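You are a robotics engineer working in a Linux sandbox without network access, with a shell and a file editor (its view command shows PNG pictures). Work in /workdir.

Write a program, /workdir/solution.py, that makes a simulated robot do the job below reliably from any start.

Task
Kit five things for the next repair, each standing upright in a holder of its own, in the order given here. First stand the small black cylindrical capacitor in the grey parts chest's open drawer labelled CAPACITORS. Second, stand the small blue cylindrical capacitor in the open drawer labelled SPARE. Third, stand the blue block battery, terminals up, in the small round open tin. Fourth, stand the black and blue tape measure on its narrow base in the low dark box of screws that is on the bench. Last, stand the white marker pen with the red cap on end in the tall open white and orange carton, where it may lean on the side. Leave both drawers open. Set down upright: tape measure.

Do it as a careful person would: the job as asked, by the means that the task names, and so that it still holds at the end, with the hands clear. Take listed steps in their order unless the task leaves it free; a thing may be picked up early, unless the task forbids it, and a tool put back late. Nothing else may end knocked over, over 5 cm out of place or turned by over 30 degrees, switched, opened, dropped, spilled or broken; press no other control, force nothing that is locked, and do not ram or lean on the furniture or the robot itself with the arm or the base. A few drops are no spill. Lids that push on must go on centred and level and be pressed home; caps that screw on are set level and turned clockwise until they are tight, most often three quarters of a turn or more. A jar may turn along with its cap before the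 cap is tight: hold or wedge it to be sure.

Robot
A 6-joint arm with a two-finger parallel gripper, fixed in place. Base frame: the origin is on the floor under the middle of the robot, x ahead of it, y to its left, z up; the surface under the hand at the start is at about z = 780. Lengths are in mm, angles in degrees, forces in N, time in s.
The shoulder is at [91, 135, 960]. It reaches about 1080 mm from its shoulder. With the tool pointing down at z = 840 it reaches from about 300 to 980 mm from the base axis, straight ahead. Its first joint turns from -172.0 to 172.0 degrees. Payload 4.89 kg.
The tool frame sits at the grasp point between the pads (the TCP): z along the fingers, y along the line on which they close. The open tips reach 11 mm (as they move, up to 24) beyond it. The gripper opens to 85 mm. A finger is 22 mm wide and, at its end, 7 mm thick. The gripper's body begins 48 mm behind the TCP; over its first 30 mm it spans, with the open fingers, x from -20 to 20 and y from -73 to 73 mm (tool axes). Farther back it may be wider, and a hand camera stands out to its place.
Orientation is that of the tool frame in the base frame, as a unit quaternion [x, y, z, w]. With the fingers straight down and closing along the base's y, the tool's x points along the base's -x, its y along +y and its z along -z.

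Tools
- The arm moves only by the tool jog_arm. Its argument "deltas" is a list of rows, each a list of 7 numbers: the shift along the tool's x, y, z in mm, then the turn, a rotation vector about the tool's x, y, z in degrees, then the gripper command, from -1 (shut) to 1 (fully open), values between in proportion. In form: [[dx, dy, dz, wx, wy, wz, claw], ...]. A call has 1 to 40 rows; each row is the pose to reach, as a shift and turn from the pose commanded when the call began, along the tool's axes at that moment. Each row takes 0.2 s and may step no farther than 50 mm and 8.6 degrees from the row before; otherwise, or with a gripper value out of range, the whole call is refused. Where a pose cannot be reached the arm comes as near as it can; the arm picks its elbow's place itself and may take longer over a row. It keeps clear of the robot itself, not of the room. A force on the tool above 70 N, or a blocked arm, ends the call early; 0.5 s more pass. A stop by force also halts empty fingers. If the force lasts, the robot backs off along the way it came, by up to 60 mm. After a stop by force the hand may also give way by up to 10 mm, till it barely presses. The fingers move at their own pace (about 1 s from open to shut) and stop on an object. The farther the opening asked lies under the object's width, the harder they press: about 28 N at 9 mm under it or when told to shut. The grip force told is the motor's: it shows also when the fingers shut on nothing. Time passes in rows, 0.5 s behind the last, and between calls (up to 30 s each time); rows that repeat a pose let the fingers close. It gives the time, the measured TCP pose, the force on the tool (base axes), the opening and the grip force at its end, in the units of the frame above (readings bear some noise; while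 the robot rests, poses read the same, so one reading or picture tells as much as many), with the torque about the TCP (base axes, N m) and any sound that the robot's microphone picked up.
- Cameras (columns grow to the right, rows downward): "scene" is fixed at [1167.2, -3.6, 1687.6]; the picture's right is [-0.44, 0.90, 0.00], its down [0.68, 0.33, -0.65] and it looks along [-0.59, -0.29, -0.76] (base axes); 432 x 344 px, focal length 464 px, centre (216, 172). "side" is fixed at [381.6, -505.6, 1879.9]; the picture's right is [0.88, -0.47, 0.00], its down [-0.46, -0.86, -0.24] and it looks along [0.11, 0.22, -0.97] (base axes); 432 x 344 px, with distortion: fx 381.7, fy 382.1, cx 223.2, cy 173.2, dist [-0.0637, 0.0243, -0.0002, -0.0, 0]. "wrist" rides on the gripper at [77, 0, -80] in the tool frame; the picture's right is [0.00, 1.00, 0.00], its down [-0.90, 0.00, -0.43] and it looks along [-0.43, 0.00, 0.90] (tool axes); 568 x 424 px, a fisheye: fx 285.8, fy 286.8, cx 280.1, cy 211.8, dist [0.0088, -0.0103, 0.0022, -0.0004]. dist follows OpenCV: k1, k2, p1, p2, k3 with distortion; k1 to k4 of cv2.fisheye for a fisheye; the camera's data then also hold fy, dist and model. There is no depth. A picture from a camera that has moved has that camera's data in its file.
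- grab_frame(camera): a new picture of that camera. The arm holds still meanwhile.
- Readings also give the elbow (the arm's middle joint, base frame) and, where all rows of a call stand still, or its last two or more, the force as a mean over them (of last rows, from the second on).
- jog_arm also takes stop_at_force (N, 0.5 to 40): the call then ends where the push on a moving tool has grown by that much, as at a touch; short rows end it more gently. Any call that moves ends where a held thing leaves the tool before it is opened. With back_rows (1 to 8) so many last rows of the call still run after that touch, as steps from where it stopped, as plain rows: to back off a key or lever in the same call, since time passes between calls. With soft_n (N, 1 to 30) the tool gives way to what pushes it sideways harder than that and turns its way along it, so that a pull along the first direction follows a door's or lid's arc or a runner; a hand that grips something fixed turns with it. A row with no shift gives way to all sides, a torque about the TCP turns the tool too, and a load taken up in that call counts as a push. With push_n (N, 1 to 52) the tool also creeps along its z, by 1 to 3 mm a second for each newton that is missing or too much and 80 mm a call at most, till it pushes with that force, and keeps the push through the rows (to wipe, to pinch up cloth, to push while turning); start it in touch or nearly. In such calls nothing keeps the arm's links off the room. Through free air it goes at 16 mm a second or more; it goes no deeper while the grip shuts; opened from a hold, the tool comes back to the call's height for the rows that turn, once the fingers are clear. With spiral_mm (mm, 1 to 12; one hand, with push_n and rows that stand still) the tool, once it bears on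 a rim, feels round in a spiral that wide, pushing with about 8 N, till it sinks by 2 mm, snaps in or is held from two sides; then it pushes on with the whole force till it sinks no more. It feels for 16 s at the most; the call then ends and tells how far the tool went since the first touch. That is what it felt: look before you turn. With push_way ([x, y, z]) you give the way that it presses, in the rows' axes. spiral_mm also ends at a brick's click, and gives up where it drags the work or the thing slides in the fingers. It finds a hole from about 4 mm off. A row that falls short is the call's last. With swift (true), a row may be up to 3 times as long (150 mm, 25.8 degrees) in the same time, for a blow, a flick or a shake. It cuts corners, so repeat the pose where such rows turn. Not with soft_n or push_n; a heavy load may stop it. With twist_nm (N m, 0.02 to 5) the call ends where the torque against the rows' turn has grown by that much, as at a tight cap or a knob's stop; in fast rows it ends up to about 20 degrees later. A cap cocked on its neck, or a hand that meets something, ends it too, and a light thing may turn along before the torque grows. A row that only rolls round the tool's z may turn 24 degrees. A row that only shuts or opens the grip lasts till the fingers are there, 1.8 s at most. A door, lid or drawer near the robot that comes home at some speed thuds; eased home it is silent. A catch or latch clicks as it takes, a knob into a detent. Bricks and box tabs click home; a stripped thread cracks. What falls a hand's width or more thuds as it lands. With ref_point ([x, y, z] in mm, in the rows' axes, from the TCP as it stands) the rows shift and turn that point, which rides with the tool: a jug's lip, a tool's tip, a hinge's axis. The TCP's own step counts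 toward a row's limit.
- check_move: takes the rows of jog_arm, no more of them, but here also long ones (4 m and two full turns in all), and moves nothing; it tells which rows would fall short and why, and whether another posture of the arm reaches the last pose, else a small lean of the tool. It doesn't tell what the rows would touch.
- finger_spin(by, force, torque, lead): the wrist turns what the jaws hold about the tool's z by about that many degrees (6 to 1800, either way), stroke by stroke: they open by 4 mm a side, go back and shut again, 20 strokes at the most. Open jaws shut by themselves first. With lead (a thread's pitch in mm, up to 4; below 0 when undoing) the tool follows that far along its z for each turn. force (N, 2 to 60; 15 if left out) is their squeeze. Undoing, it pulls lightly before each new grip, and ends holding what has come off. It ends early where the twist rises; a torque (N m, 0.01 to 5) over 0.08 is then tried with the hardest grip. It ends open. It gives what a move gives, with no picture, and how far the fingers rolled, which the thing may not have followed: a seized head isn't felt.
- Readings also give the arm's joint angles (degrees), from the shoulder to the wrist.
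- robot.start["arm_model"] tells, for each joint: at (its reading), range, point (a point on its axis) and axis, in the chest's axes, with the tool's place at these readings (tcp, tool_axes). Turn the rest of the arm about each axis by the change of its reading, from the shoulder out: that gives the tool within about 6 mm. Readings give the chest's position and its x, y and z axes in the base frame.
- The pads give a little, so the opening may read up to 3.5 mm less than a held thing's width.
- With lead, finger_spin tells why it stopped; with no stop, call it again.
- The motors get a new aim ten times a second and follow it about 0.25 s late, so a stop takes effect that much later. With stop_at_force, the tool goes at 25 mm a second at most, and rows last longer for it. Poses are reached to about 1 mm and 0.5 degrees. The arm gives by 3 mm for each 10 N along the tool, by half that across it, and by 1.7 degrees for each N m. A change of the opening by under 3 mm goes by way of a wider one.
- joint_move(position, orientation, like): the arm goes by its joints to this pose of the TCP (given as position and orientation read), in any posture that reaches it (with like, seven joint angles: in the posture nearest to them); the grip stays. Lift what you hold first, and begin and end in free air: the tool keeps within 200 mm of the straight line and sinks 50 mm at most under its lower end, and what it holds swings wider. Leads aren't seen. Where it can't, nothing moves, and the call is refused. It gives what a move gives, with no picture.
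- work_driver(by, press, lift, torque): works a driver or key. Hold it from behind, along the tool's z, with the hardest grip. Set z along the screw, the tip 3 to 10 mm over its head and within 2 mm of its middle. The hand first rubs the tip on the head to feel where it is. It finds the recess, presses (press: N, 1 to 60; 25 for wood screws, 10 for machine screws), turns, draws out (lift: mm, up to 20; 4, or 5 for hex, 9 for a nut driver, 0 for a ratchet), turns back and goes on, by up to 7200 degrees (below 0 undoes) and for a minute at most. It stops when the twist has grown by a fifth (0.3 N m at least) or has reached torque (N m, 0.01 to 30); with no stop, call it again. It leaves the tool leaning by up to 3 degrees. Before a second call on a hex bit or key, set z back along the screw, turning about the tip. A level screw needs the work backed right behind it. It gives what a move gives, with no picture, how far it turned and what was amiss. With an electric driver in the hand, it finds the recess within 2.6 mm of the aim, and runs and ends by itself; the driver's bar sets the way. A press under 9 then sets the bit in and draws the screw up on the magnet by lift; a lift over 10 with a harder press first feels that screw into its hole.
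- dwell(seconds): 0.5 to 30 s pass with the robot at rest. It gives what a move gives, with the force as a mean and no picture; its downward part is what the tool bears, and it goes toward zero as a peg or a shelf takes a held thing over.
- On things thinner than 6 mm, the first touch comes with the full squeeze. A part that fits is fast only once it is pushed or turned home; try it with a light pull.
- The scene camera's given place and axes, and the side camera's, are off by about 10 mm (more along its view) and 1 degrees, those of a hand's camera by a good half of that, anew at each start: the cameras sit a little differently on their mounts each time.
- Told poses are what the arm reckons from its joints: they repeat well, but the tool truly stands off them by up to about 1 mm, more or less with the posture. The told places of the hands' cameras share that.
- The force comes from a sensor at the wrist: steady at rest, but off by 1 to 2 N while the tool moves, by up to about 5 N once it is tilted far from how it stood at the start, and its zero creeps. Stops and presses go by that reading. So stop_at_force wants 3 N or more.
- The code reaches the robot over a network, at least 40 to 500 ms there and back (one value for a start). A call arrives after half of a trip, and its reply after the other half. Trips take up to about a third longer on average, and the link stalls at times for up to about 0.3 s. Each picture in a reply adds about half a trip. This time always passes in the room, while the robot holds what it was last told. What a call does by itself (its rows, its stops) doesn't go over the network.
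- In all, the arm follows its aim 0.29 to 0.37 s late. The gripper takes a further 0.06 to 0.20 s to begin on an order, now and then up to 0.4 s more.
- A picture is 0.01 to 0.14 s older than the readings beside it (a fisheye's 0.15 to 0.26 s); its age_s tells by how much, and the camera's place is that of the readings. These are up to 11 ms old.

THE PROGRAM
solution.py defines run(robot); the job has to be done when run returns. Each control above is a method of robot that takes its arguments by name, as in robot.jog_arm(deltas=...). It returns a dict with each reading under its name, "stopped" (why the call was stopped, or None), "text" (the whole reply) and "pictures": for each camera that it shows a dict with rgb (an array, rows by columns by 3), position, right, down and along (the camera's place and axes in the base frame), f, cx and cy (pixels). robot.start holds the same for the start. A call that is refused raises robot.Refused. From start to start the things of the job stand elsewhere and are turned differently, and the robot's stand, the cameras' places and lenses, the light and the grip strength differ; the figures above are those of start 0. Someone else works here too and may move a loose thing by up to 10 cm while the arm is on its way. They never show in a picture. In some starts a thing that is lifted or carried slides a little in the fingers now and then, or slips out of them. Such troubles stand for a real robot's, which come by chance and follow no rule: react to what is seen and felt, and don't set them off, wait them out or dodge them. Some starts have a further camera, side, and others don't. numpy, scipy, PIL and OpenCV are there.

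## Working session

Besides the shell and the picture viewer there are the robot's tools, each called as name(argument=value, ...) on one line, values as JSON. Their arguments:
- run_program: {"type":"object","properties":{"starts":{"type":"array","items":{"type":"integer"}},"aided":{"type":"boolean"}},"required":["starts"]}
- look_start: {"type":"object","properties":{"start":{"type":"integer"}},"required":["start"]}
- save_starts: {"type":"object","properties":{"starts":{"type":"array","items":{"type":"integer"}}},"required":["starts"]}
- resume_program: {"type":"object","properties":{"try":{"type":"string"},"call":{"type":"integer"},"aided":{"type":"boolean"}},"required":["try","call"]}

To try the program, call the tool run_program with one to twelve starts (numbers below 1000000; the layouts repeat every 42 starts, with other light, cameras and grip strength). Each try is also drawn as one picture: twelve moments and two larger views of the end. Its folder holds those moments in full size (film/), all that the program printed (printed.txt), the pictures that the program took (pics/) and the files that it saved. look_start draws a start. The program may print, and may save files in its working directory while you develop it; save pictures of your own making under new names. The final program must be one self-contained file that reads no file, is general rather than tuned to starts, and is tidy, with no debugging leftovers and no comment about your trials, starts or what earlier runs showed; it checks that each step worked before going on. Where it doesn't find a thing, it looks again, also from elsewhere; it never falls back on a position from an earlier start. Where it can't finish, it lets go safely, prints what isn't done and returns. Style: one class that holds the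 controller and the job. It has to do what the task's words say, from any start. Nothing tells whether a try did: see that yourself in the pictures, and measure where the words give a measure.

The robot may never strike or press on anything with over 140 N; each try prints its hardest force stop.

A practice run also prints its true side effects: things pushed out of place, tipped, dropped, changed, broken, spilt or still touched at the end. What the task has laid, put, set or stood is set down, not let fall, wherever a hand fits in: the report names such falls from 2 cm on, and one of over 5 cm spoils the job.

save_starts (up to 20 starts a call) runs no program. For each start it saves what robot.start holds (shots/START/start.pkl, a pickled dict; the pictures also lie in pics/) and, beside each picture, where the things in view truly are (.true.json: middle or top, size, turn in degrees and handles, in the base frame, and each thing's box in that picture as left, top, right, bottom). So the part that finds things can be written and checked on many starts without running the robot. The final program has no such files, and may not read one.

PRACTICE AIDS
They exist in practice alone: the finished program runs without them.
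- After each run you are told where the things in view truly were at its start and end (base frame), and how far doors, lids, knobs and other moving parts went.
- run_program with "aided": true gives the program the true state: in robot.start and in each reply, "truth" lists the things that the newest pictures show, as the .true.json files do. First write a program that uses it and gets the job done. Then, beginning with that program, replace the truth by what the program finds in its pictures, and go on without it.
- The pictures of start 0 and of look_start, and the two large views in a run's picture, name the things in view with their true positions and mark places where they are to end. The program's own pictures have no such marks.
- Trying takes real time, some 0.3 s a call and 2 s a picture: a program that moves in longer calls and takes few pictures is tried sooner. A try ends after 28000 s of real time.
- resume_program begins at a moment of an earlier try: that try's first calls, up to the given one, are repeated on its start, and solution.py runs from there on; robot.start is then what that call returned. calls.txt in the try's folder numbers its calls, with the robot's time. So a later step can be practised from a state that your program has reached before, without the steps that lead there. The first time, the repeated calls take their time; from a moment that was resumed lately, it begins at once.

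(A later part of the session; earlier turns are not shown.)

```bash
cd /workdir && sed -n 1,420p src/core.py
```

```text
"""Kits five things into their holders, guided by the wrist camera and the force sensor.

Lengths are in mm and angles in degrees, in the base frame.
A pose of the hand is [x, y, z, yaw, tilt, roll]: at tilt 0 the fingers point down and the
camera looks along the heading yaw; a positive tilt swings the fingers toward that heading.
A place of a thing is [x, y, z, yaw]: the middle of its underside and the heading of its length.
The heading of a lying thing points from its foot to its top.
"""
import math
from types import SimpleNamespace as Record

import cv2
import numpy as np
from scipy.spatial.transform import Rotation

STEPS = (('black capacitor', 'CAPACITORS'), ('blue capacitor', 'SPARE'), ('battery', 'tin'),
         ('tape measure', 'screw box'), ('marker', 'carton'))
BENCH = 780.0
STRIP = 350.0
DRAWER_FLOOR = 121.0
DRAWER_RIM = 161.0
# How far someone else may move a loose thing.
STRAY = 100.0
# How far a thing can slide down in the fingers and still be held.
SLIDE = 28.0
UP = np.array([0.0, 0.0, 1.0])

# Survey stations: depth from the bench's edge, height, turn from facing the bench, tilt, roll.
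STATIONS = ((170, 280, 25, -10, 0), (60, 260, -30, 0, 0), (230, 260, 0, -25, 0), (100, 280, 0, 10, 18),
            (230, 270, 40, -25, 0), (80, 280, -40, -10, -15), (200, 260, 0, -20, 0))
BACK_STATIONS = ((400, 270, 0, 10, 0), (430, 270, 0, 5, 0), (440, 380, 0, 28, 0))
# How high over an upright thing's foot the fingertips go, so that they fit its holder.
GRIP_HEIGHT = {'black capacitor': 5, 'blue capacitor': 5, 'battery': 30, 'tape measure': 41}
# How far the hand eases up and the fingers open to let go, so that they do not wedge in a narrow holder.
RELEASE = {'battery': (0, 4.5), 'marker': (4, 3.5)}
# The colour that a thing shows over its holder, and the least share of its outline that it fills.
TELLTALE = {'battery': ('blue', 0.3), 'tape measure': ('blue', 0.03), 'marker': ('red', 0.06)}


class Kitter:
    """The controller and the job. InterruptedError means 'look and try again', RuntimeError 'give up'."""

    def __init__(self, robot):
        self.robot = robot
        self.reading = robot.start
        self.pose = np.zeros(6)
        self.pose = self.measured()
        self.grip = 85.0
        self.load = None
        self.mount = np.zeros(6)
        self.bench = None
        self.first = Record(views=[], things=[])
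        self.things = {}
        self.shapes = self.catalogue()
        model = robot.start['arm_model']
        turning = np.any(model['axis'], axis=1)
        self.arm = Record(**{key: np.array(model[key], float)[turning] for key in ('at', 'range', 'point', 'axis')},
                          tcp=np.array(model['tcp']), tool=np.array(model['tool_axes']).T,
                          chest=np.array(robot.start['chest position']))

    # Geometry

    @staticmethod
    def heading(yaw):
        return np.array([math.cos(math.radians(yaw)), math.sin(math.radians(yaw)), 0.0])

    @staticmethod
    def wrap(angle, period=360.0):
        return (angle + period / 2) % period - period / 2

    @staticmethod
    def axes(pose):
        return Rotation.from_euler('ZYX', [pose[3], 180 - pose[4], pose[5]], degrees=True).as_matrix()

    def frame(self, place):
        return np.array([self.heading(place[3]), self.heading(place[3] + 90), UP])

    def world(self, points, place):
        return np.asarray(points, float) @ self.frame(place) + place[:3]

    def local(self, points, place):
        return (points - place[:3]) @ self.frame(place).T

    @staticmethod
    def block(length, width, *heights):
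        return np.array([(i * length / 2, j * width / 2, z) for i in (-1, 1) for j in (-1, 1) for z in heights])

    def rod(self, radius, *heights):
        return np.array([radius * self.heading(a) + z * UP for a in range(0, 360, 15) for z in heights])

    def catalogue(self):
        """The shape of each thing in each way that it can rest.

        parts: convex outlines that are darker or redder than what lies round them; levels: heights of their edges;
        size: length, width and height; period: the turn after which it looks the same (0 if round);
        dark, blue, red: the range of the first part's mean colour; white: a part that is white;
        slack: how far a true edge may lie from the outline.
        """
        def shape(parts, levels, size, period, dark=(0, 1), blue=(0, 1), red=(0, 0.2), white=None):
            return Record(parts=parts, levels=levels, size=np.array(size, float), period=period, white=white,
                          tones=np.array([dark, blue, red]), cue='red' if red[0] else 'dark',
                          slack=0.7 + min(max(size), 100) / 90)

        def laid(points, middle, lift):
            return points[:, [2, 1, 0]] + [-middle, 0, lift]

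        block, rod = self.block, self.rod
        can, cell = rod(8, 0, 25.3), block(25.5, 17, 0, 44.5)
        arch = [(34.6 * math.cos(a), 33 + 33.3 * math.sin(a)) for a in np.linspace(0, math.pi, 13)]
        case = np.vstack([[(x, y, z) for x, z in [(-34.6, 0), (34.6, 0)] + arch for y in (-15, 15)],
                          rod(26.5, -18.6, 18.6)[:, [0, 2, 1]] + 33 * UP])
        shapes = {name: {'up': shape([can], (0, 25.3), (16, 16, 36), 0, (0.38, 1), blue),
                         'side': shape([laid(can, 12.6, 8)], (8,), (25, 16, 16), 180, (0.45, 1), blue)}
                  for name, blue in (('black capacitor', (0, 0.04)), ('blue capacitor', (0.08, 0.6)))}
        blue = (0.3, 1)
        shapes['battery'] = {
            'up': shape([cell], (0, 44.5), (26, 17.5, 48), 180, blue=blue),
            'edge': shape([laid(cell, 22.3, 12.8)], (0, 25.5), (45, 17.5, 26), 180, blue=blue),
            'side': shape([laid(cell[:, [1, 0, 2]], 22.3, 8.5)], (0, 17), (45, 26, 17.5), 180, blue=blue)}
        shapes['tape measure'] = {
            'up': shape([case], (0, 33, 50), (72, 32, 67), 180, (0.5, 1), (0.05, 0.5)),
            'side': shape([laid(case[:, [1, 0, 2]], 33.2, 16)], (1, 31), (67, 70, 32), 360, (0.4, 1), (0.05, 0.6))}
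        shapes['marker'] = {
            'side': shape([laid(rod(8.3, 22, 66), 0, 9), laid(rod(7.4, -67, -61.6), 0, 9)], (9,),
                          (135, 18, 18), 360, red=(0.55, 1), white=laid(rod(8, -60, 18), 0, 9)),
            'up': shape([block(44, 44, 120, 136)], (), (18, 18, 135), 0)}
        shapes['tin'] = {'up': shape([rod(23.6, 0, 37.7)], (0, 37.7), (48, 48, 38), 0, (0.58, 1), (0, 0.05))}
        shapes['screw box'] = {'up': shape([np.vstack([block(106, 62, 0, 28), block(98, 54, 54)])], (0, 28, 54),
                                           (112, 72, 54), 180, (0.5, 1))}
        shapes['carton'] = {'up': shape([block(49, 49, 119)], (119,), (62, 62, 120), 90, (0.45, 1), (0, 0.05))}
        for name, height in (('tin', 51), ('screw box', 70), ('carton', 138)):
            empty = shapes[name]['up']
            shapes[name]['filled'] = shape(empty.parts, empty.levels, (*empty.size[:2], height), empty.period,
                                           (0.25, 1), red=(0, 0.7))
        shapes['chest'] = {'up': shape([block(160, 291, 166)], (166,), (160, 291, 166), 180, (0.45, 1), (0.04, 0.6))}
        shapes['knob'] = {'up': shape([laid(rod(6.4, 0, 6.4), 3.2, 134)], (134,), (7, 13, 141), 0, (0.4, 1))}
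        return shapes

    def thing(self, name, rest, place):
        shape = self.shapes[name][rest]
        return Record(name=name, rest=rest, place=np.array(place, float), shape=shape, size=shape.size,
                      round=shape.period == 0, missed=False, found=-math.inf, steady=0, unclear=False)

    @staticmethod
    def fixture(place, size):
        return Record(place=np.array(place, float), size=np.array(size, float), round=False, shape=None, missed=False)

    def beside(self, thing, points):
        """How far the points lie from a thing's footprint, below zero within it."""
        corner = thing.size[0] / 2 if thing.round else 0
        beyond = np.abs(self.local(points, thing.place)[..., :2]) - thing.size[:2] / 2 + corner
        return np.linalg.norm(np.maximum(beyond, 0), axis=-1) + np.minimum(beyond.max(-1), 0) - corner

    # The arm

    def measured(self):
        upright = Rotation.from_matrix(self.axes([0, 0, 0, self.pose[3], 0, 0]))
        turn = (upright.inv() * Rotation.from_quat(self.reading['orientation'])).as_euler('ZYX', degrees=True)
        return np.array([*self.reading['position'], self.pose[3] - turn[0], -turn[1], turn[2]])

    def rows(self, poses):
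        back = self.axes(self.pose).T
        return [[*map(float, back @ (pose[:3] - self.pose[:3])),
                 *map(float, Rotation.from_matrix(back @ self.axes(pose)).as_rotvec(degrees=True)),
                 float(self.grip / 42.5 - 1)] for pose in poses]

    def send(self, poses, **limits):
        """Runs through the poses and tells whether the hand got there."""
        for first in range(0, len(poses), 40):
            part = poses[first:first + 40]
            self.reading = self.robot.jog_arm(deltas=self.rows(part), **limits)
            self.pose = np.array(part[-1], float)
            error = self.measured() - self.pose
            short = bool(self.reading['stopped']) or np.linalg.norm(error[:3]) > 6
            self.pose += error * (1 if short else 0.5)
            if self.load:
                self.check_load()
            if short:
                return False
        return True

    def check_load(self):
        load = self.load
        if self.reading['opening'] < load.width - 6 or 'left the tool' in (self.reading['stopped'] or ''):
            self.load = None
            load.thing.place[:2] = (self.pose[:3] + self.axes(self.pose) @ load.cloud.mean(0))[:2]
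            raise InterruptedError(f'the {load.thing.name} slipped out of the fingers')

    def move(self, *goals, pace=1.0):
        """Goes by straight, eased legs through the goals and comes to rest."""
        poses = [self.pose]
        for goal in goals:
            start = poses[-1]
            way = np.array(goal, float) - start
            rows = max(np.linalg.norm(way[:3]) / 45 / pace, np.linalg.norm(way[3:]) / 7.5)
            steps = np.ones(1) if rows < 0.3 else np.r_[0.3, 0.7, np.ones(max(math.ceil(rows) - 2, 0)), 0.7, 0.3]
            poses += [start + share * way for share in np.cumsum(steps) / steps.sum()]
        if not self.send(poses[1:] + poses[-1:] * 2):
            raise InterruptedError('the arm did not get there')

    def creep(self, z, step=5.0, force=6.0):
        """Goes slowly up or down to a height and tells whether it met something on the way."""
        count = max(1, math.ceil(abs(z - self.pose[2]) / step))
        heights = np.linspace(self.pose[2], z, count + 1)[1:]
        return not self.send([self.at_height(self.pose, h) for h in heights], stop_at_force=force)

    def set_grip(self, opening):
        self.grip = min(opening, 85.0)
        self.send([self.pose] * 3)

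    @staticmethod
    def at_height(pose, z):
        return np.r_[pose[:2], z, pose[3:]]

    def bearing(self, point):
        return math.degrees(math.atan2(point[1], point[0] - self.arm.point[0][0]))

    def links(self, pose):
        """Points on the six joints with the hand at a pose, or None where it is out of easy reach."""
        arm, wanted = self.arm, self.axes(pose)
        angles = arm.at.copy()
        angles[0] = self.bearing(pose) - 15
        angles[5] = angles[0] - pose[3]
        for _ in range(25):
            turn, shift, points, axes = np.eye(3), arm.chest, [], []
            for point, axis, angle in zip(arm.point, arm.axis, np.radians(angles - arm.at)):
                points.append(turn @ point + shift)
                axes.append(turn @ axis)
                step = cv2.Rodrigues(axis * angle)[0]
                turn, shift = turn @ step, turn @ (point - step @ point) + shift
            tcp = turn @ arm.tcp + shift
            error = np.r_[pose[:3] - tcp, 300 * cv2.Rodrigues(wanted @ (turn @ arm.tool).T)[0].ravel()]
            if np.linalg.norm(error) < 0.5:
                free = np.all((angles > arm.range[:, 0] + 10) & (angles < arm.range[:, 1] - 8))
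                return np.array(points) if free else None
            jacobian = np.hstack([np.cross(axes, tcp - np.array(points)), 300 * np.array(axes)]).T
            change = np.degrees(np.linalg.solve(jacobian.T @ jacobian + 25 * np.eye(6), jacobian.T @ error))
            angles += change * min(1, 25 / np.abs(change).max())
        return None

    # Room for the hand

    @staticmethod
    def tip(opening):
        """How far the fingertips stand beyond the TCP."""
        return math.sqrt(57.5 ** 2 - (opening / 2 - 5.7) ** 2) - 33

    def hand(self, opening):
        """Points on the fingers, the gripper's body and the camera, in the tool frame."""
        inner, tip = opening / 2, self.tip(opening)
        outer, back = 62 + opening / 12, -63 - opening / 3.5
        finger = [(11, inner, tip), (11, inner + 7.5, tip), (11, inner + 18, tip - 24), (14, inner + 31, tip - 47),
                  (20, outer, back), (20, outer, back - 10)]
        points = [(i * x, j * y, z) for a, b in zip(finger, finger[1:]) for x, y, z in np.linspace(a, b, 4)
                  for i in (-1, 0, 1) for j in (-1, 1)]
        points += [(x, y, -60) for x in (-20, 0, 20) for y in range(-30, 31, 15)]
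        points += [42 * self.heading(a) + z * UP for a in range(0, 360, 30) for z in range(-85, -290, -20)]
        points += [(x, y, z) for x in (-56, -38) for y in (-18, 0, 18) for z in (-58, -85, -112)]
        points += [(x, y, z) for x in (58, 80, 104) for y in (-18, 0, 18) for z in (-68, -90, -115)]
        return np.array(points, float)

    def burden(self):
        """Points on the hand and on what it holds."""
        return np.vstack([self.hand(self.load.width), self.load.cloud]) if self.load else self.hand(self.grip)

    def obstacles(self, skip=()):
        return [thing for thing in self.things.values()
                if not any(thing is other for other in skip) and not (self.load and thing is self.load.thing)]

    def gap(self, points, skip=()):
        return min((np.maximum(self.beside(thing, points), points[:, 2] - thing.place[2] - thing.size[2]).min()
                    for thing in self.obstacles(skip)), default=99.0)

    def clear_height(self, start, goal):
        """The lowest height of the TCP at which hand and load pass over everything on a leg.

        Loose things get room to have strayed, except where the hand is down beside them already.
        """
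        way, cloud = goal - start, self.burden()
        count = 2 + int(np.linalg.norm(way[:2]) / 20 + np.linalg.norm(way[3:]) / 10)
        points = np.vstack([cloud @ self.axes(pose).T + [*pose[:2], 0] for pose in np.linspace(start, goal, count)])
        now = cloud @ self.axes(self.pose).T + self.pose[:3]
        least = np.full(len(points), BENCH + (SLIDE + 3 if self.load else 145))
        for thing in self.obstacles():
            distance, top = self.beside(thing, points), thing.place[2] + thing.size[2]
            least = np.maximum(least, (top + (SLIDE + 4 if self.load else 20)) * (distance < 15))
            if thing.shape:
                margin = self.beside(thing, now[now[:, 2] < top]).min(initial=STRAY + 10) - 5
                least = np.maximum(least, (top + 10) * (distance < margin))
        return (least - points[:, 2]).max()

    def above(self, pose):
        return self.at_height(pose, max(pose[2], self.clear_height(pose, pose)))

    def route(self, *goals):
        """Poses that lead over all things from here through the goals, each stretch no higher than it needs."""
        stops = [self.pose]
        for goal in goals:
            stops += list(np.linspace(stops[-1], goal, 2 + int(np.linalg.norm((goal - stops[-1])[:2]) / 160))[1:])
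        heights = [self.clear_height(start, end) for start, end in zip(stops, stops[1:])]
        return list(map(self.at_height, stops, np.maximum(heights[:1] + heights, heights + heights[-1:])))

    def reachable(self, poses):
        between = [pose for a, b in zip(poses, poses[1:]) for pose in np.linspace(a, b, 4)[1:]]
        return all(self.links(pose) is not None for pose in poses[:1] + between)

    def travel(self, goal):
        """Takes the hand over all things to a pose, or to above it where that lies lower."""
        z = self.clear_height(self.pose, goal)
        rise = [self.at_height(self.pose, z)] if z > self.pose[2] else []
        self.move(*rise, self.at_height(goal, max(z, goal[2])))

    def choose(self, options, opening, skip=(), accept=None):
        """The cheapest option whose pose leaves room round the hand and lies within reach."""
        ranked = []
        for option in options:
            gap = self.gap(self.hand(opening(option)) @ self.axes(option.pose).T + option.pose[:3], skip)
            if gap > 1.5:
                ranked.append((option.cost - min(gap, 12), option))
        for _, option in sorted(ranked, key=lambda entry: entry[0]):
            joints = self.links(option.pose)
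            if joints is None or self.links(self.above(option.pose)) is None:
                continue
            wrist = np.vstack([np.linspace(joints[3], joints[4], 4), np.linspace(joints[4], joints[5], 3)])
            if self.gap(wrist) > 65 and (accept is None or accept(option)):
                return option
        return None

    def yaws(self, point, step, phase=0.0):
        """The headings of the hand, a step apart, that the wrist can take at a point."""
        bearing = self.bearing(point)
        first = bearing - 180 + (phase - bearing + 180) % step
        return np.arange(first, bearing + 150, step)

    def room(self, points):
        """How far points on the bench lie from its edges and from anything on it."""
        cells = (self.local(points, self.bench.place)[..., :2] - self.bench.corner) / 4
        room = self.sample(self.bench.room, cells)
        return np.min([room] + [self.beside(thing, points) for thing in self.obstacles()], axis=0)

    def strip(self, cell):
        """A grid over the front strip of the bench, where the loose things are."""
        return self.grid(self.bench.place, (STRIP / 2 + 10, self.bench.length / 2), cell)

    def grid(self, place, half, cell):
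        x, y = np.meshgrid(*(np.arange(-h, h + cell, cell) for h in half))
        return self.world(np.dstack([x, y, 0 * x]), place)

    # Pictures

    def shoot(self):
        picture = self.robot.grab_frame(camera='wrist')['pictures']['wrist']
        return picture, self.pose.copy(), self.reading['opening']

    def look(self):
        """A new view. Loose things that it should show plainly, but does not, are marked as missed."""
        view = self.view(*self.shoot())
        for thing in self.obstacles():
            if thing.shape and self.reading['time_s'] > thing.found + 90 and self.in_sight(thing, view):
                same = self.thing(thing.name, thing.rest, thing.place)
                self.fit(same, [view], (3, 1))
                thing.missed = self.score(same, [view]) < 0.55
        return view

    def in_sight(self, thing, view):
        line = self.outline(view, self.world(thing.shape.parts[0], thing.place))
        if line is None or len(line.points) < 40 or np.linalg.norm(thing.place[:2] - view.eye[:2]) > 330:
            return False
        return self.gap(np.linspace(line.points[::4], view.eye, 30)[2:].reshape(-1, 3), [thing]) > 0

    def view(self, picture, pose, opening):
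        """A picture with its camera, its colour cues against the bench's white, and a mask of the fingers."""
        left, _, right = np.linalg.svd(np.array([picture['right'], picture['down'], picture['along']]).T)
        told = left @ right
        view = Record(eye=picture['position'] + told @ self.mount[:3],
                      axes=told @ Rotation.from_rotvec(self.mount[3:], degrees=True).as_matrix(),
                      centre=np.array([picture['cx'], picture['cy']]), focal=np.array([picture['f'], picture['fy']]),
                      lens=[*picture['dist'][::-1], 1], grey=cv2.cvtColor(picture['rgb'], cv2.COLOR_RGB2GRAY))
        rgb = cv2.GaussianBlur(picture['rgb'].astype(np.float32), (0, 0), 0.6)
        least = rgb.min(2)
        low, high = np.percentile(least, [80, 97])
        red, green, blue = (rgb / rgb[(least >= low) & (least <= high)].mean(0)).transpose(2, 0, 1)
        view.ink = np.clip(1 - np.minimum(red, np.minimum(green, blue)), 0, 1)
        view.blue = np.clip(2.5 * (blue - red) / (blue + red + 0.15), 0, 1)
        view.red = np.clip(2 * (red - green) / (red + green + 0.15), 0, 1)
        view.dark = np.clip(view.ink - view.red, 0, 1)
        rows, columns = np.indices(least.shape)
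        view.seen = np.float32(np.hypot(columns - picture['cx'], rows - picture['cy']) < 1.04 * picture['f'])
        inner, tip = opening / 2, self.tip(opening)
        limbs = ([(13, inner - 1.5, tip + 2), (13, inner + 9, tip + 2), (15, inner - 1.5, tip - 50),
                  (16, inner + 33, tip - 48)],
                 [(18, inner + 8, tip - 36), (18, inner + 36, tip - 44), (22, 68, -75), (22, 0, -60)])
        hidden = [np.array([(i * x, side * y, z) for x, y, z in limb for i in (-1, 1)])
                  for limb in limbs for side in (-1, 1)]
        for corners in hidden + ([self.load.cloud] if self.load else []):
            points = np.linspace(corners[:, None], corners[None], 4).reshape(-1, 3) @ self.axes(pose).T + pose[:3]
            cv2.fillConvexPoly(view.seen, cv2.convexHull(np.int32(self.project(view, points))), 0)
        return view

    @staticmethod
    def project(view, points):
        ray = (points - view.eye) @ view.axes
        radius = np.hypot(ray[..., 0], ray[..., 1]) + 1e-9
        angle = np.arctan2(radius, ray[..., 2])
        scale = angle * np.polyval(view.lens, angle ** 2) / radius
        return view.centre + view.focal * ray[..., :2] * scale[..., None]

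    @staticmethod
    def rays(view, pixels):
        flat = (pixels - view.centre) / view.focal
        angle = radius = np.linalg.norm(flat, axis=1, keepdims=True) + 1e-9
        for _ in range(6):
            angle = radius / np.polyval(view.lens, angle ** 2)
        return np.hstack([flat / radius * np.sin(angle), np.cos(angle)])

    @staticmethod
    def sample(image, pixels):
        where = np.float32(pixels).reshape(-1, pixels.shape[-2], 2)
        return cv2.remap(image, where, None, cv2.INTER_LINEAR).reshape(pixels.shape[:-1])
```

```bash
cd /workdir && sed -n 420,800p src/core.py
```

```text
    def least_ink(self, views, points):
        """The least ink that any view shows at the points; 1 where none sees them."""
        ink = np.ones(points.shape[:-1], np.float32)
        for view in views:
            pixels = self.project(view, points)
            ink = np.minimum(ink, np.where(self.sample(view.seen, pixels) > 0.99, self.sample(view.ink, pixels), 1))
        return ink

    def calibrate(self, views):
        """Finds how the camera sits on its mount, so that the rays to matching features meet."""
        sift, matcher, features = cv2.SIFT_create(contrastThreshold=0.02), cv2.BFMatcher(), []
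        for view in views:
            keys, codes = sift.detectAndCompute(view.grey, cv2.erode(np.uint8(view.seen), np.ones((25, 25), np.uint8)))
            features.append((self.rays(view, np.array([key.pt for key in keys])), codes))
        pairs = [(i, j, features[i][0][best.queryIdx], features[j][0][best.trainIdx])
                 for i in range(len(views)) for j in range(i) if np.linalg.norm(views[i].eye - views[j].eye) > 30
                 for best, second in matcher.knnMatch(features[i][1], features[j][1], k=2)
                 if best.distance < 0.75 * second.distance]
        if len(pairs) < 100:
            raise RuntimeError('the pictures have too little in common to set up the camera')
        first, second, rays1, rays2 = map(np.array, zip(*pairs))
        eyes, axes = np.array([view.eye for view in views]), np.array([view.axes for view in views])

        def misses(unknown):
            jitter = unknown[6:].reshape(-1, 6)
            eye = eyes + axes @ unknown[:3] + jitter[:, :3]
            turn = axes @ Rotation.from_rotvec(unknown[3:6] + jitter[:, 3:], degrees=True).as_matrix()
            base = eye[second] - eye[first]
            ray1, ray2 = np.einsum('nij,nj->ni', turn[first], rays1), np.einsum('nij,nj->ni', turn[second], rays2)
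            normal1, normal2 = np.cross(base, ray1), np.cross(base, ray2)
            return views[0].focal[0] * (normal1 * ray2).sum(1) / np.sqrt((normal1 ** 2 + normal2 ** 2).sum(1))

        spread = np.r_[7, 7, 10, [0.7] * 3, np.tile([0.5] * 3 + [0.17] * 3, len(views))]
        unknown = np.zeros(len(spread))
        for scale in (6, 4, 2, 1, 0.6, 0.5, 0.5):
            miss = misses(unknown)
            weight = (np.abs(miss) < 5 * scale) / np.hypot(scale, miss)
            slope = np.array([(misses(unknown + step) - miss) * weight / 1e-3 for step in 1e-3 * np.eye(len(spread))])
            unknown -= np.linalg.solve(slope @ slope.T + np.diag(spread ** -2.0),
                                       slope @ (miss * weight) + unknown / spread ** 2)
        self.mount += unknown[:6]

    # Finding things by their outlines

    def outline(self, view, points):
        """Points round the silhouette of a convex part that the view sees, their pixels and outward normals."""
        ray = (points - view.eye) @ view.axes
        if ray[:, 2].min() < 10:
            return None
        corners = cv2.convexHull(np.float32(ray[:, :2] / ray[:, 2:]), returnPoints=False).ravel()
        ring = points[np.r_[corners, corners[0]]]
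        run = np.r_[0, np.cumsum(np.linalg.norm(np.diff(self.project(view, ring), axis=0), axis=1))]
        stops = (np.arange(48) + 0.5) / 48 * run[-1]
        rim, ahead = (np.stack([np.interp(at, run, column) for column in ring.T], 1) for at in (stops, stops + 0.05))
        pixels = self.project(view, rim)
        along = self.project(view, ahead) - pixels
        normals = along[:, ::-1] * [1, -1] / (np.linalg.norm(along, axis=1, keepdims=True) + 1e-9)
        seen = self.sample(view.seen, pixels) > 0.99
        if seen.sum() < 12:
            return None
        return Record(view=view, points=rim[seen], pixels=pixels[seen], normals=normals[seen], middle=pixels.mean(0))

    def outlines(self, views, parts):
        return [line for view in views for part in parts if (line := self.outline(view, part))]

    def contrast(self, line, cue, reach):
        """The fall of a cue outward across an outline, at half-pixel offsets from it, and its value outside."""
        offsets = np.arange(-reach - 1.5, reach + 1.6, 0.5)[:, None]
        cut = self.sample(getattr(line.view, cue), line.pixels[:, None] + line.normals[:, None] * offsets)
        outside = (cut[:, 4:-2] + cut[:, 5:-1] + cut[:, 6:]) / 3
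        return (cut[:, :-6] + cut[:, 1:-5] + cut[:, 2:-4]) / 3 - outside, outside

    def fit(self, thing, views, spans):
        """Shifts and turns a thing until its outlines lie on the edges in the views."""
        swing = 0 if thing.round else 115 / np.linalg.norm(thing.size[:2])
        reach = 24
        for span in spans:
            lines = self.outlines(views, [self.world(part, thing.place) for part in thing.shape.parts])
            if not lines:
                return
            edges = np.clip(np.vstack([self.contrast(line, thing.shape.cue, reach)[0] for line in lines]), -0.1, 0.4)
            slopes = np.vstack([np.stack([
                ((self.project(line.view, line.points + nudge) - line.pixels) * line.normals).sum(1)
                for nudge in ([1, 0, 0], [0, 1, 0], np.cross(np.radians(UP), line.points - thing.place[:3]))], 1)
                for line in lines])
            steps = np.linspace(-span, span, 9)
            changes = np.array(np.meshgrid(steps, steps, np.unique(steps * swing))).reshape(3, -1)
            columns = np.clip(2 * (slopes @ changes + reach), 0, 4 * reach)
            where = np.dstack([columns, np.indices(columns.shape)[0]])
            thing.place[[0, 1, 3]] += changes[:, self.sample(edges, where).mean(0).argmax()]

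    def mean_inside(self, lines, cue):
        total = count = 0
        for line in lines:
            pixels = line.middle + np.array([0.3, 0.55, 0.8])[:, None, None] * (line.pixels - line.middle)
            seen = self.sample(line.view.seen, pixels) + 1e-3
            total, count = total + (self.sample(getattr(line.view, cue), pixels) * seen).sum(), count + seen.sum()
        return total / count

    def score(self, thing, views):
        """From 0 to 1: the share of a thing's outlines that lies on edges, less for each wrong colour."""
        shape = thing.shape
        main, *others = (self.outlines(views, [self.world(part, thing.place)]) for part in shape.parts)
        if not main:
            return 0.0
        shares = []
        for line in sum(others, main):
            pixel = np.linalg.norm(line.points - line.view.eye, axis=1).mean() / line.view.focal[0]
            fall, outside = self.contrast(line, shape.cue, max(1, round(2 * shape.slack / pixel) / 2))
            shares += list(np.clip((fall / (0.16 * np.clip(1.1 - outside, 0.45, 1))).max(1), -0.3, 1))
        colour = np.array([self.mean_inside(main, cue) for cue in ('dark', 'blue', 'red')])
        wrong = np.abs(colour - np.clip(colour, *shape.tones.T)).sum()
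        if shape.white is not None and (white := self.outlines(views, [self.world(shape.white, thing.place)])):
            wrong += max(self.mean_inside(white, 'ink') - 0.42, 0)
        return max(np.mean(shares), 0) * max(1 - wrong / 0.25, 0)

    def proposals(self, shape, views, points, allowed):
        """The places on a 2 mm grid where edges and colour, seen from above, best match a shape."""
        cue = ('dark', 'blue', 'red')[np.argmax(shape.tones[:, 0] * [1, 2, 2])]
        fields = []
        for level in shape.levels:
            total = np.zeros((4, *points.shape[:2]), np.float32)
            for view in views:
                pixels = self.project(view, points + level * UP)
                down, across = np.gradient(cv2.GaussianBlur(self.sample(getattr(view, shape.cue), pixels), (0, 0), 0.7))
                norm = np.hypot(down, across) + 0.07
                seen = self.sample(view.seen, pixels) > 0.99
                total += np.array([across / norm, down / norm, self.sample(getattr(view, cue), pixels), seen]) * seen
            fields.append(total[:3] / np.maximum(total[3], 1))
        half = int(np.linalg.norm(shape.size[:2]) / 4) + 3
        best, turns = np.zeros(allowed.shape, np.float32), np.zeros(allowed.shape)
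        for turn in range(0, shape.period or 1, 6):
            edge, tones = 0, []
            for level, field in zip(shape.levels, fields):
                for part in shape.parts:
                    section = self.world(part[np.abs(part[:, 2] - level) < 0.5], [0, 0, 0, turn])[:, :2]
                    mask = np.zeros((2 * half + 1,) * 2, np.float32)
                    cv2.fillConvexPoly(mask, cv2.convexHull(np.int32(8 * section + 16 * half)), 1, shift=4)
                    down, across = np.gradient(mask)
                    edge += (cv2.filter2D(field[0], -1, across) + cv2.filter2D(field[1], -1, down)
                             ) / np.hypot(down, across).sum()
                    tones.append(cv2.filter2D(field[2], -1, mask / mask.sum()))
            match = edge * np.minimum(np.mean(tones, axis=0), 0.45) * allowed
            turns[match > best] = turn
            best = np.maximum(best, match)
        way = points[0, 1] - points[0, 0]
        places = []
        while len(places) < 16 and best.max() > 0:
            cell = np.unravel_index(best.argmax(), best.shape)
            places.append(np.r_[points[cell], math.degrees(math.atan2(way[1], way[0])) + turns[cell]])
            cv2.circle(best, (int(cell[1]), int(cell[0])), max(5, int(shape.size[1] / 10)), 0, -1)
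        return places

    def sightings(self, name, rests, views, points, skip=()):
        """Places on a grid, off the known things, where a thing may be, with their scores, the best first."""
        allowed = np.ones(points.shape[:2], bool)
        for other in self.obstacles(skip):
            if other.shape:
                allowed &= (self.beside(other, points) > 3) | (abs(other.place[2] - points[0, 0, 2]) > 20)
        found = []
        for rest in rests:
            for place in self.proposals(self.shapes[name][rest], views, points, allowed):
                thing = self.thing(name, rest, place)
                self.fit(thing, views, (5, 4, 2, 0.6))
                lines = self.outlines(views, [self.world(part, thing.place) for part in thing.shape.parts])
                seen = sum(len(line.points) for line in lines) / len(thing.shape.parts)
                thing.score = self.score(thing, views) * min(seen / 38, 1)
                found.append(thing)
        return sorted(found, key=lambda thing: -thing.score)

    def around(self, point, radius):
        return self.grid(np.r_[point[:3], self.bench.place[3]], (radius, radius), 2)

    def rests(self, thing):
        """The ways in which a thing may be resting by now."""
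        return [rest for rest, shape in self.shapes[thing.name].items()
                if shape.levels and (thing.name in dict(STEPS) or rest == thing.rest)]

    def confirm(self, thing, views):
        """Refines a thing's place in new views, and tells whether it is still there.

        The more often a search has found the thing unmoved, the poorer the match may be.
        """
        same = self.thing(thing.name, thing.rest, thing.place)
        self.fit(same, views, (4, 1.5, 0.5))
        score = self.score(same, views)
        rival = self.best_sighting(thing, views, [self.around(thing.place, 45 if score > 0.7 else STRAY + 10)])
        if score + 0.25 * thing.steady < max(0.45, rival.score - 0.12):
            return False
        thing.missed = False
        if score > 0.45:
            thing.place = same.place
        return True

    def shows(self, view, points, cue):
        """The share of a convex part's silhouette that has a clear colour."""
        mask = np.zeros_like(view.seen)
        cv2.fillConvexPoly(mask, cv2.convexHull(np.int32(self.project(view, points))), 1)
        mask *= view.seen
        return (mask * (getattr(view, cue) > 0.4)).sum() / (mask.sum() + 1)

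    # The survey

    def find_bench(self, views):
        """Finds the straight edge of the white bench top that faces the robot."""
        points = self.grid([550, 0, BENCH, 0], (500, 800), 4)
        white = np.uint8(self.least_ink(views, points) < 0.3)
        white = cv2.morphologyEx(white, cv2.MORPH_OPEN, np.ones((7, 7), np.uint8))
        count, labels = cv2.connectedComponents(white)
        patches = [patch for label in range(1, count) if len(patch := points[labels == label]) > 5000]
        if not patches:
            raise RuntimeError('no bench in sight')
        top = min(patches, key=lambda patch: np.linalg.norm(patch, axis=1).min())

        def edge_length(yaw):
            depth = top @ self.heading(yaw)
            return (depth < depth.min() + 16).sum() * (depth.min() > 150)

        yaw = max(np.arange(-100, 100, 0.5), key=edge_length)
        depth, along, _ = self.local(top, np.array([0, 0, 0, yaw])).T
        front = depth.min()
        first, last = along.min() - 10, min(along.max() + 10, math.sqrt(950 ** 2 - front ** 2))
        middle = self.world([front + STRIP / 2, (first + last) / 2, BENCH], [0, 0, 0, yaw])
        self.bench = Record(place=np.r_[middle, yaw], length=last - first)

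    def station(self, along, depth, height, turn, tilt, roll):
        """A pose over the bench, by the distances from its right end and from its front edge."""
        point = self.world([depth - STRIP / 2, along - self.bench.length / 2, height], self.bench.place)
        return np.r_[point, self.bench.place[3] + turn, tilt, roll]

    def visit(self, alongs, stations):
        """Pictures from those stations that the arm reaches."""
        shots = []
        for along, station in zip(alongs, stations):
            pose = self.station(along, *station)
            if self.links(pose) is not None:
                self.travel(pose)
                shots.append(self.shoot())
        return shots

    def sweep(self, shift=0):
        """Pictures of the whole front strip, from many sides."""
        return self.visit(np.linspace(self.bench.length - 280, 110, len(STATIONS)), np.roll(STATIONS, shift, axis=0))

    def survey(self):
        """Finds the bench, sets up the camera, and finds the drawers, the things and their holders."""
        shots = []
        for bearing in (-60, -25, 10):
            self.travel(np.r_[480 * self.heading(bearing) + (BENCH + 380) * UP, bearing, -15, 0])
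            shots.append(self.shoot())
        self.find_bench([self.view(*shot) for shot in shots])
        shots += self.sweep()
        back = self.visit(180 + np.array([-70, 70, 0]), BACK_STATIONS)
        self.calibrate([self.view(*shot) for shot in shots + back])
        front, alongs = [self.view(*shot) for shot in shots], list(np.arange(330, self.bench.length, 150))
        while not self.find_drawers(back := [self.view(*shot) for shot in back]):
            if not alongs:
                raise RuntimeError('the two open drawers were not found')
            back = self.visit(alongs.pop(0) + np.array([-70, 70, 0]), BACK_STATIONS)
        free = np.uint8(self.least_ink(front + back, self.strip(4)) < 0.35)
        self.bench.room = 4 * cv2.distanceTransform(np.pad(free, 1), cv2.DIST_L2, 5)[1:-1, 1:-1]
        self.bench.corner = self.local(self.strip(4)[0, 0], self.bench.place)[:2]
        missing = self.find_loose(front)
        if missing:
            missing = self.find_loose([self.view(*shot) for shot in self.sweep(3)])
        if missing:
            raise RuntimeError('not found: ' + ', '.join(missing))
        self.first = Record(views=front + back, things=[self.thing(thing.name, thing.rest, thing.place)
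                                                        for thing in self.obstacles() if thing.shape])

    def find_loose(self, views):
        """Finds the loose things, the surest first and the doubtful ones up close, and names those still missing."""
        names = [name for step in STEPS for name in step if name not in self.things]
        found = {name: self.sightings(name, ['side' if name == 'marker' else 'up'], views, self.strip(2))
                 for name in names}
        for name in sorted(filter(found.get, names), key=lambda name: -found[name][0].score):
            tried, best = [], Record(score=0.0)
            for thing in found[name]:
                apart = all(self.beside(other, thing.place[:3]) > 3 and self.beside(thing, other.place[:3]) > 3
                            for other in self.obstacles() + tried if other.shape)
                if apart and thing.score > 0.5 and best.score < 0.85 and len(tried) < 3:
                    tried.append(thing)
                    sighting = thing if thing.score > 0.85 else self.inspect(thing, thing.place, STRAY + 10)
                    best = max(best, sighting, key=lambda sighting: sighting.score)
            if best.score > 0.6:
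                self.things[name] = best
        return [name for name in names if name not in self.things]

    def find_drawers(self, views):
        """Finds the chest's top and the knobs that stand out from it, and reads the labels over them."""
        if not views:
            return False
        inward = self.bench.place[3]
        ahead = np.mean([view.eye for view in views], axis=0) + 330 * self.heading(inward)
        chests = self.sightings('chest', ['up'], views, self.around(np.r_[ahead[:2], BENCH], 260))
        if not chests or chests[0].score < 0.55:
            return False
        chest = chests[0]
        yaw = chest.place[3] = inward + self.wrap(chest.place[3] - inward, 180)
        front = np.r_[self.world([-200, 0, 0], chest.place), yaw]
        knobs = []
        for knob in self.sightings('knob', ['up'], views, self.grid(front, (40, 130), 2)):
            if knob.score > 0.55 and all(np.linalg.norm(knob.place[:2] - other.place[:2]) > 70 for other in knobs):
                knobs.append(knob)
        if len(knobs) < 2:
            return False
        places = [np.r_[self.world([66, 0, 0], np.r_[knob.place[:3], yaw]), yaw] for knob in knobs[:2]]
        short, long = sorted(places, key=lambda place: self.word_length(views[:2], place))
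        self.things['chest'] = self.fixture(chest.place, chest.size)
        for name, place in (('SPARE', short), ('CAPACITORS', long)):
            self.things[name] = self.fixture(place, (140, 88, DRAWER_FLOOR))
            for x, y, length, width in ((-58, 0, 24, 88), (0, -43, 100, 3), (0, 43, 100, 3)):
                wall = np.r_[self.world([x, y, 0], place), yaw]
                self.things[name, 'wall', y] = self.fixture(wall, (length, width, DRAWER_RIM))
        for side in (-1, 1):
            behind = np.r_[self.world([-30, side * 680, 0], chest.place), yaw]
            self.things['back of the bench', side] = self.fixture(behind, (440, 1000, 230))
        return True

    def word_length(self, views, drawer):
        """The length of the word on a drawer's label, as a multiple of its height."""
        view = min(views, key=lambda view: abs(self.local(view.eye, drawer)[1]))
        across, up = np.meshgrid(np.arange(-34, 34, 0.5), np.arange(142, 158, 0.5))
        label = self.sample(view.ink, self.project(view, self.world(np.dstack([0 * up - 50, across, up]), drawer)))
        strokes = label - cv2.morphologyEx(label, cv2.MORPH_OPEN, np.ones((1, 15), np.uint8))
        moments = cv2.moments(np.float32(strokes > 0.35 * np.percentile(strokes, 99)))
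        return math.sqrt(moments['mu20'] / (moments['mu02'] + 1e-9))

    # Looking again

    def look_round(self, point, yaws, back=50):
        """Views of a point on the bench with the camera on the given headings, as far as the arm reaches."""
        views = []
        for yaw in yaws:
            poses = [np.r_[point[:2] - off * self.heading(yaw)[:2], point[2] + 190 - off / 3, yaw, tilt, 0]
                     for off, tilt in ((back, back / 9), (50, 0), (0, 0), (100, 15), (-40, -20))]
            pose = next((pose for pose in map(self.above, poses) if self.links(pose) is not None), None)
            if pose is not None:
                self.travel(pose)
                views.append(self.look())
        return views

    def inspect(self, thing, point, radius):
        """The best sighting of a thing round a point, or in a drawer near it, from three sides; with the views."""
        near = np.r_[point[:2], BENCH]
        yaws = self.bearing(near) + np.array([-110, -15, 80])
        views = self.look_round(near, yaws if self.pose[3] < yaws[1] else yaws[::-1])
        grounds = [self.around(near, radius)]
        for drawer in (self.things['SPARE'], self.things['CAPACITORS']):
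            if 'capacitor' in thing.name and self.beside(drawer, near) < 60:
                grounds.append(self.grid(drawer.place + [0, 0, DRAWER_FLOOR, 0], (52, 44), 2))
        best = self.best_sighting(thing, views, grounds)
        best.views = views
        return best

    def seek(self, thing):
        """Finds a thing anew, round its last place and, if it may have rolled, all over; tells whether it did."""
        if not self.load:
            self.grip = 85.0
        rolls = thing.name in dict(STEPS)
        best = self.inspect(thing, thing.place, 170 if rolls else STRAY + 15)
        if best.score < 0.7:
            lead = thing
            if rolls:
                grounds = [self.around(np.r_[thing.place[:2], BENCH], 280), self.strip(2)]
                lead = self.best_sighting(thing, best.views + [self.view(*shot) for shot in self.sweep()], grounds)
            if lead is thing or lead.score > 0.4:
                best = max(best, self.inspect(thing, lead.place, STRAY + 15), key=lambda sighting: sighting.score)
        unmoved = best.score > 0 and best.rest == thing.rest and np.linalg.norm(best.place[:3] - thing.place[:3]) < 3
        found, steady = best.score > (0.35 if unmoved else 0.55), (thing.steady + 1) * unmoved
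        if found:
            vars(thing).update(vars(best))
            if thing.rest in ('side', 'edge') and thing.name != 'marker':
                self.face_top(thing)
        thing.missed, thing.found, thing.steady = False, self.reading['time_s'], steady
        return found

    def best_sighting(self, thing, views, grounds):
        """The best place for a thing on some grids. Look-alikes, which the survey showed already, count for less."""
        found = [sighting for ground in grounds
```

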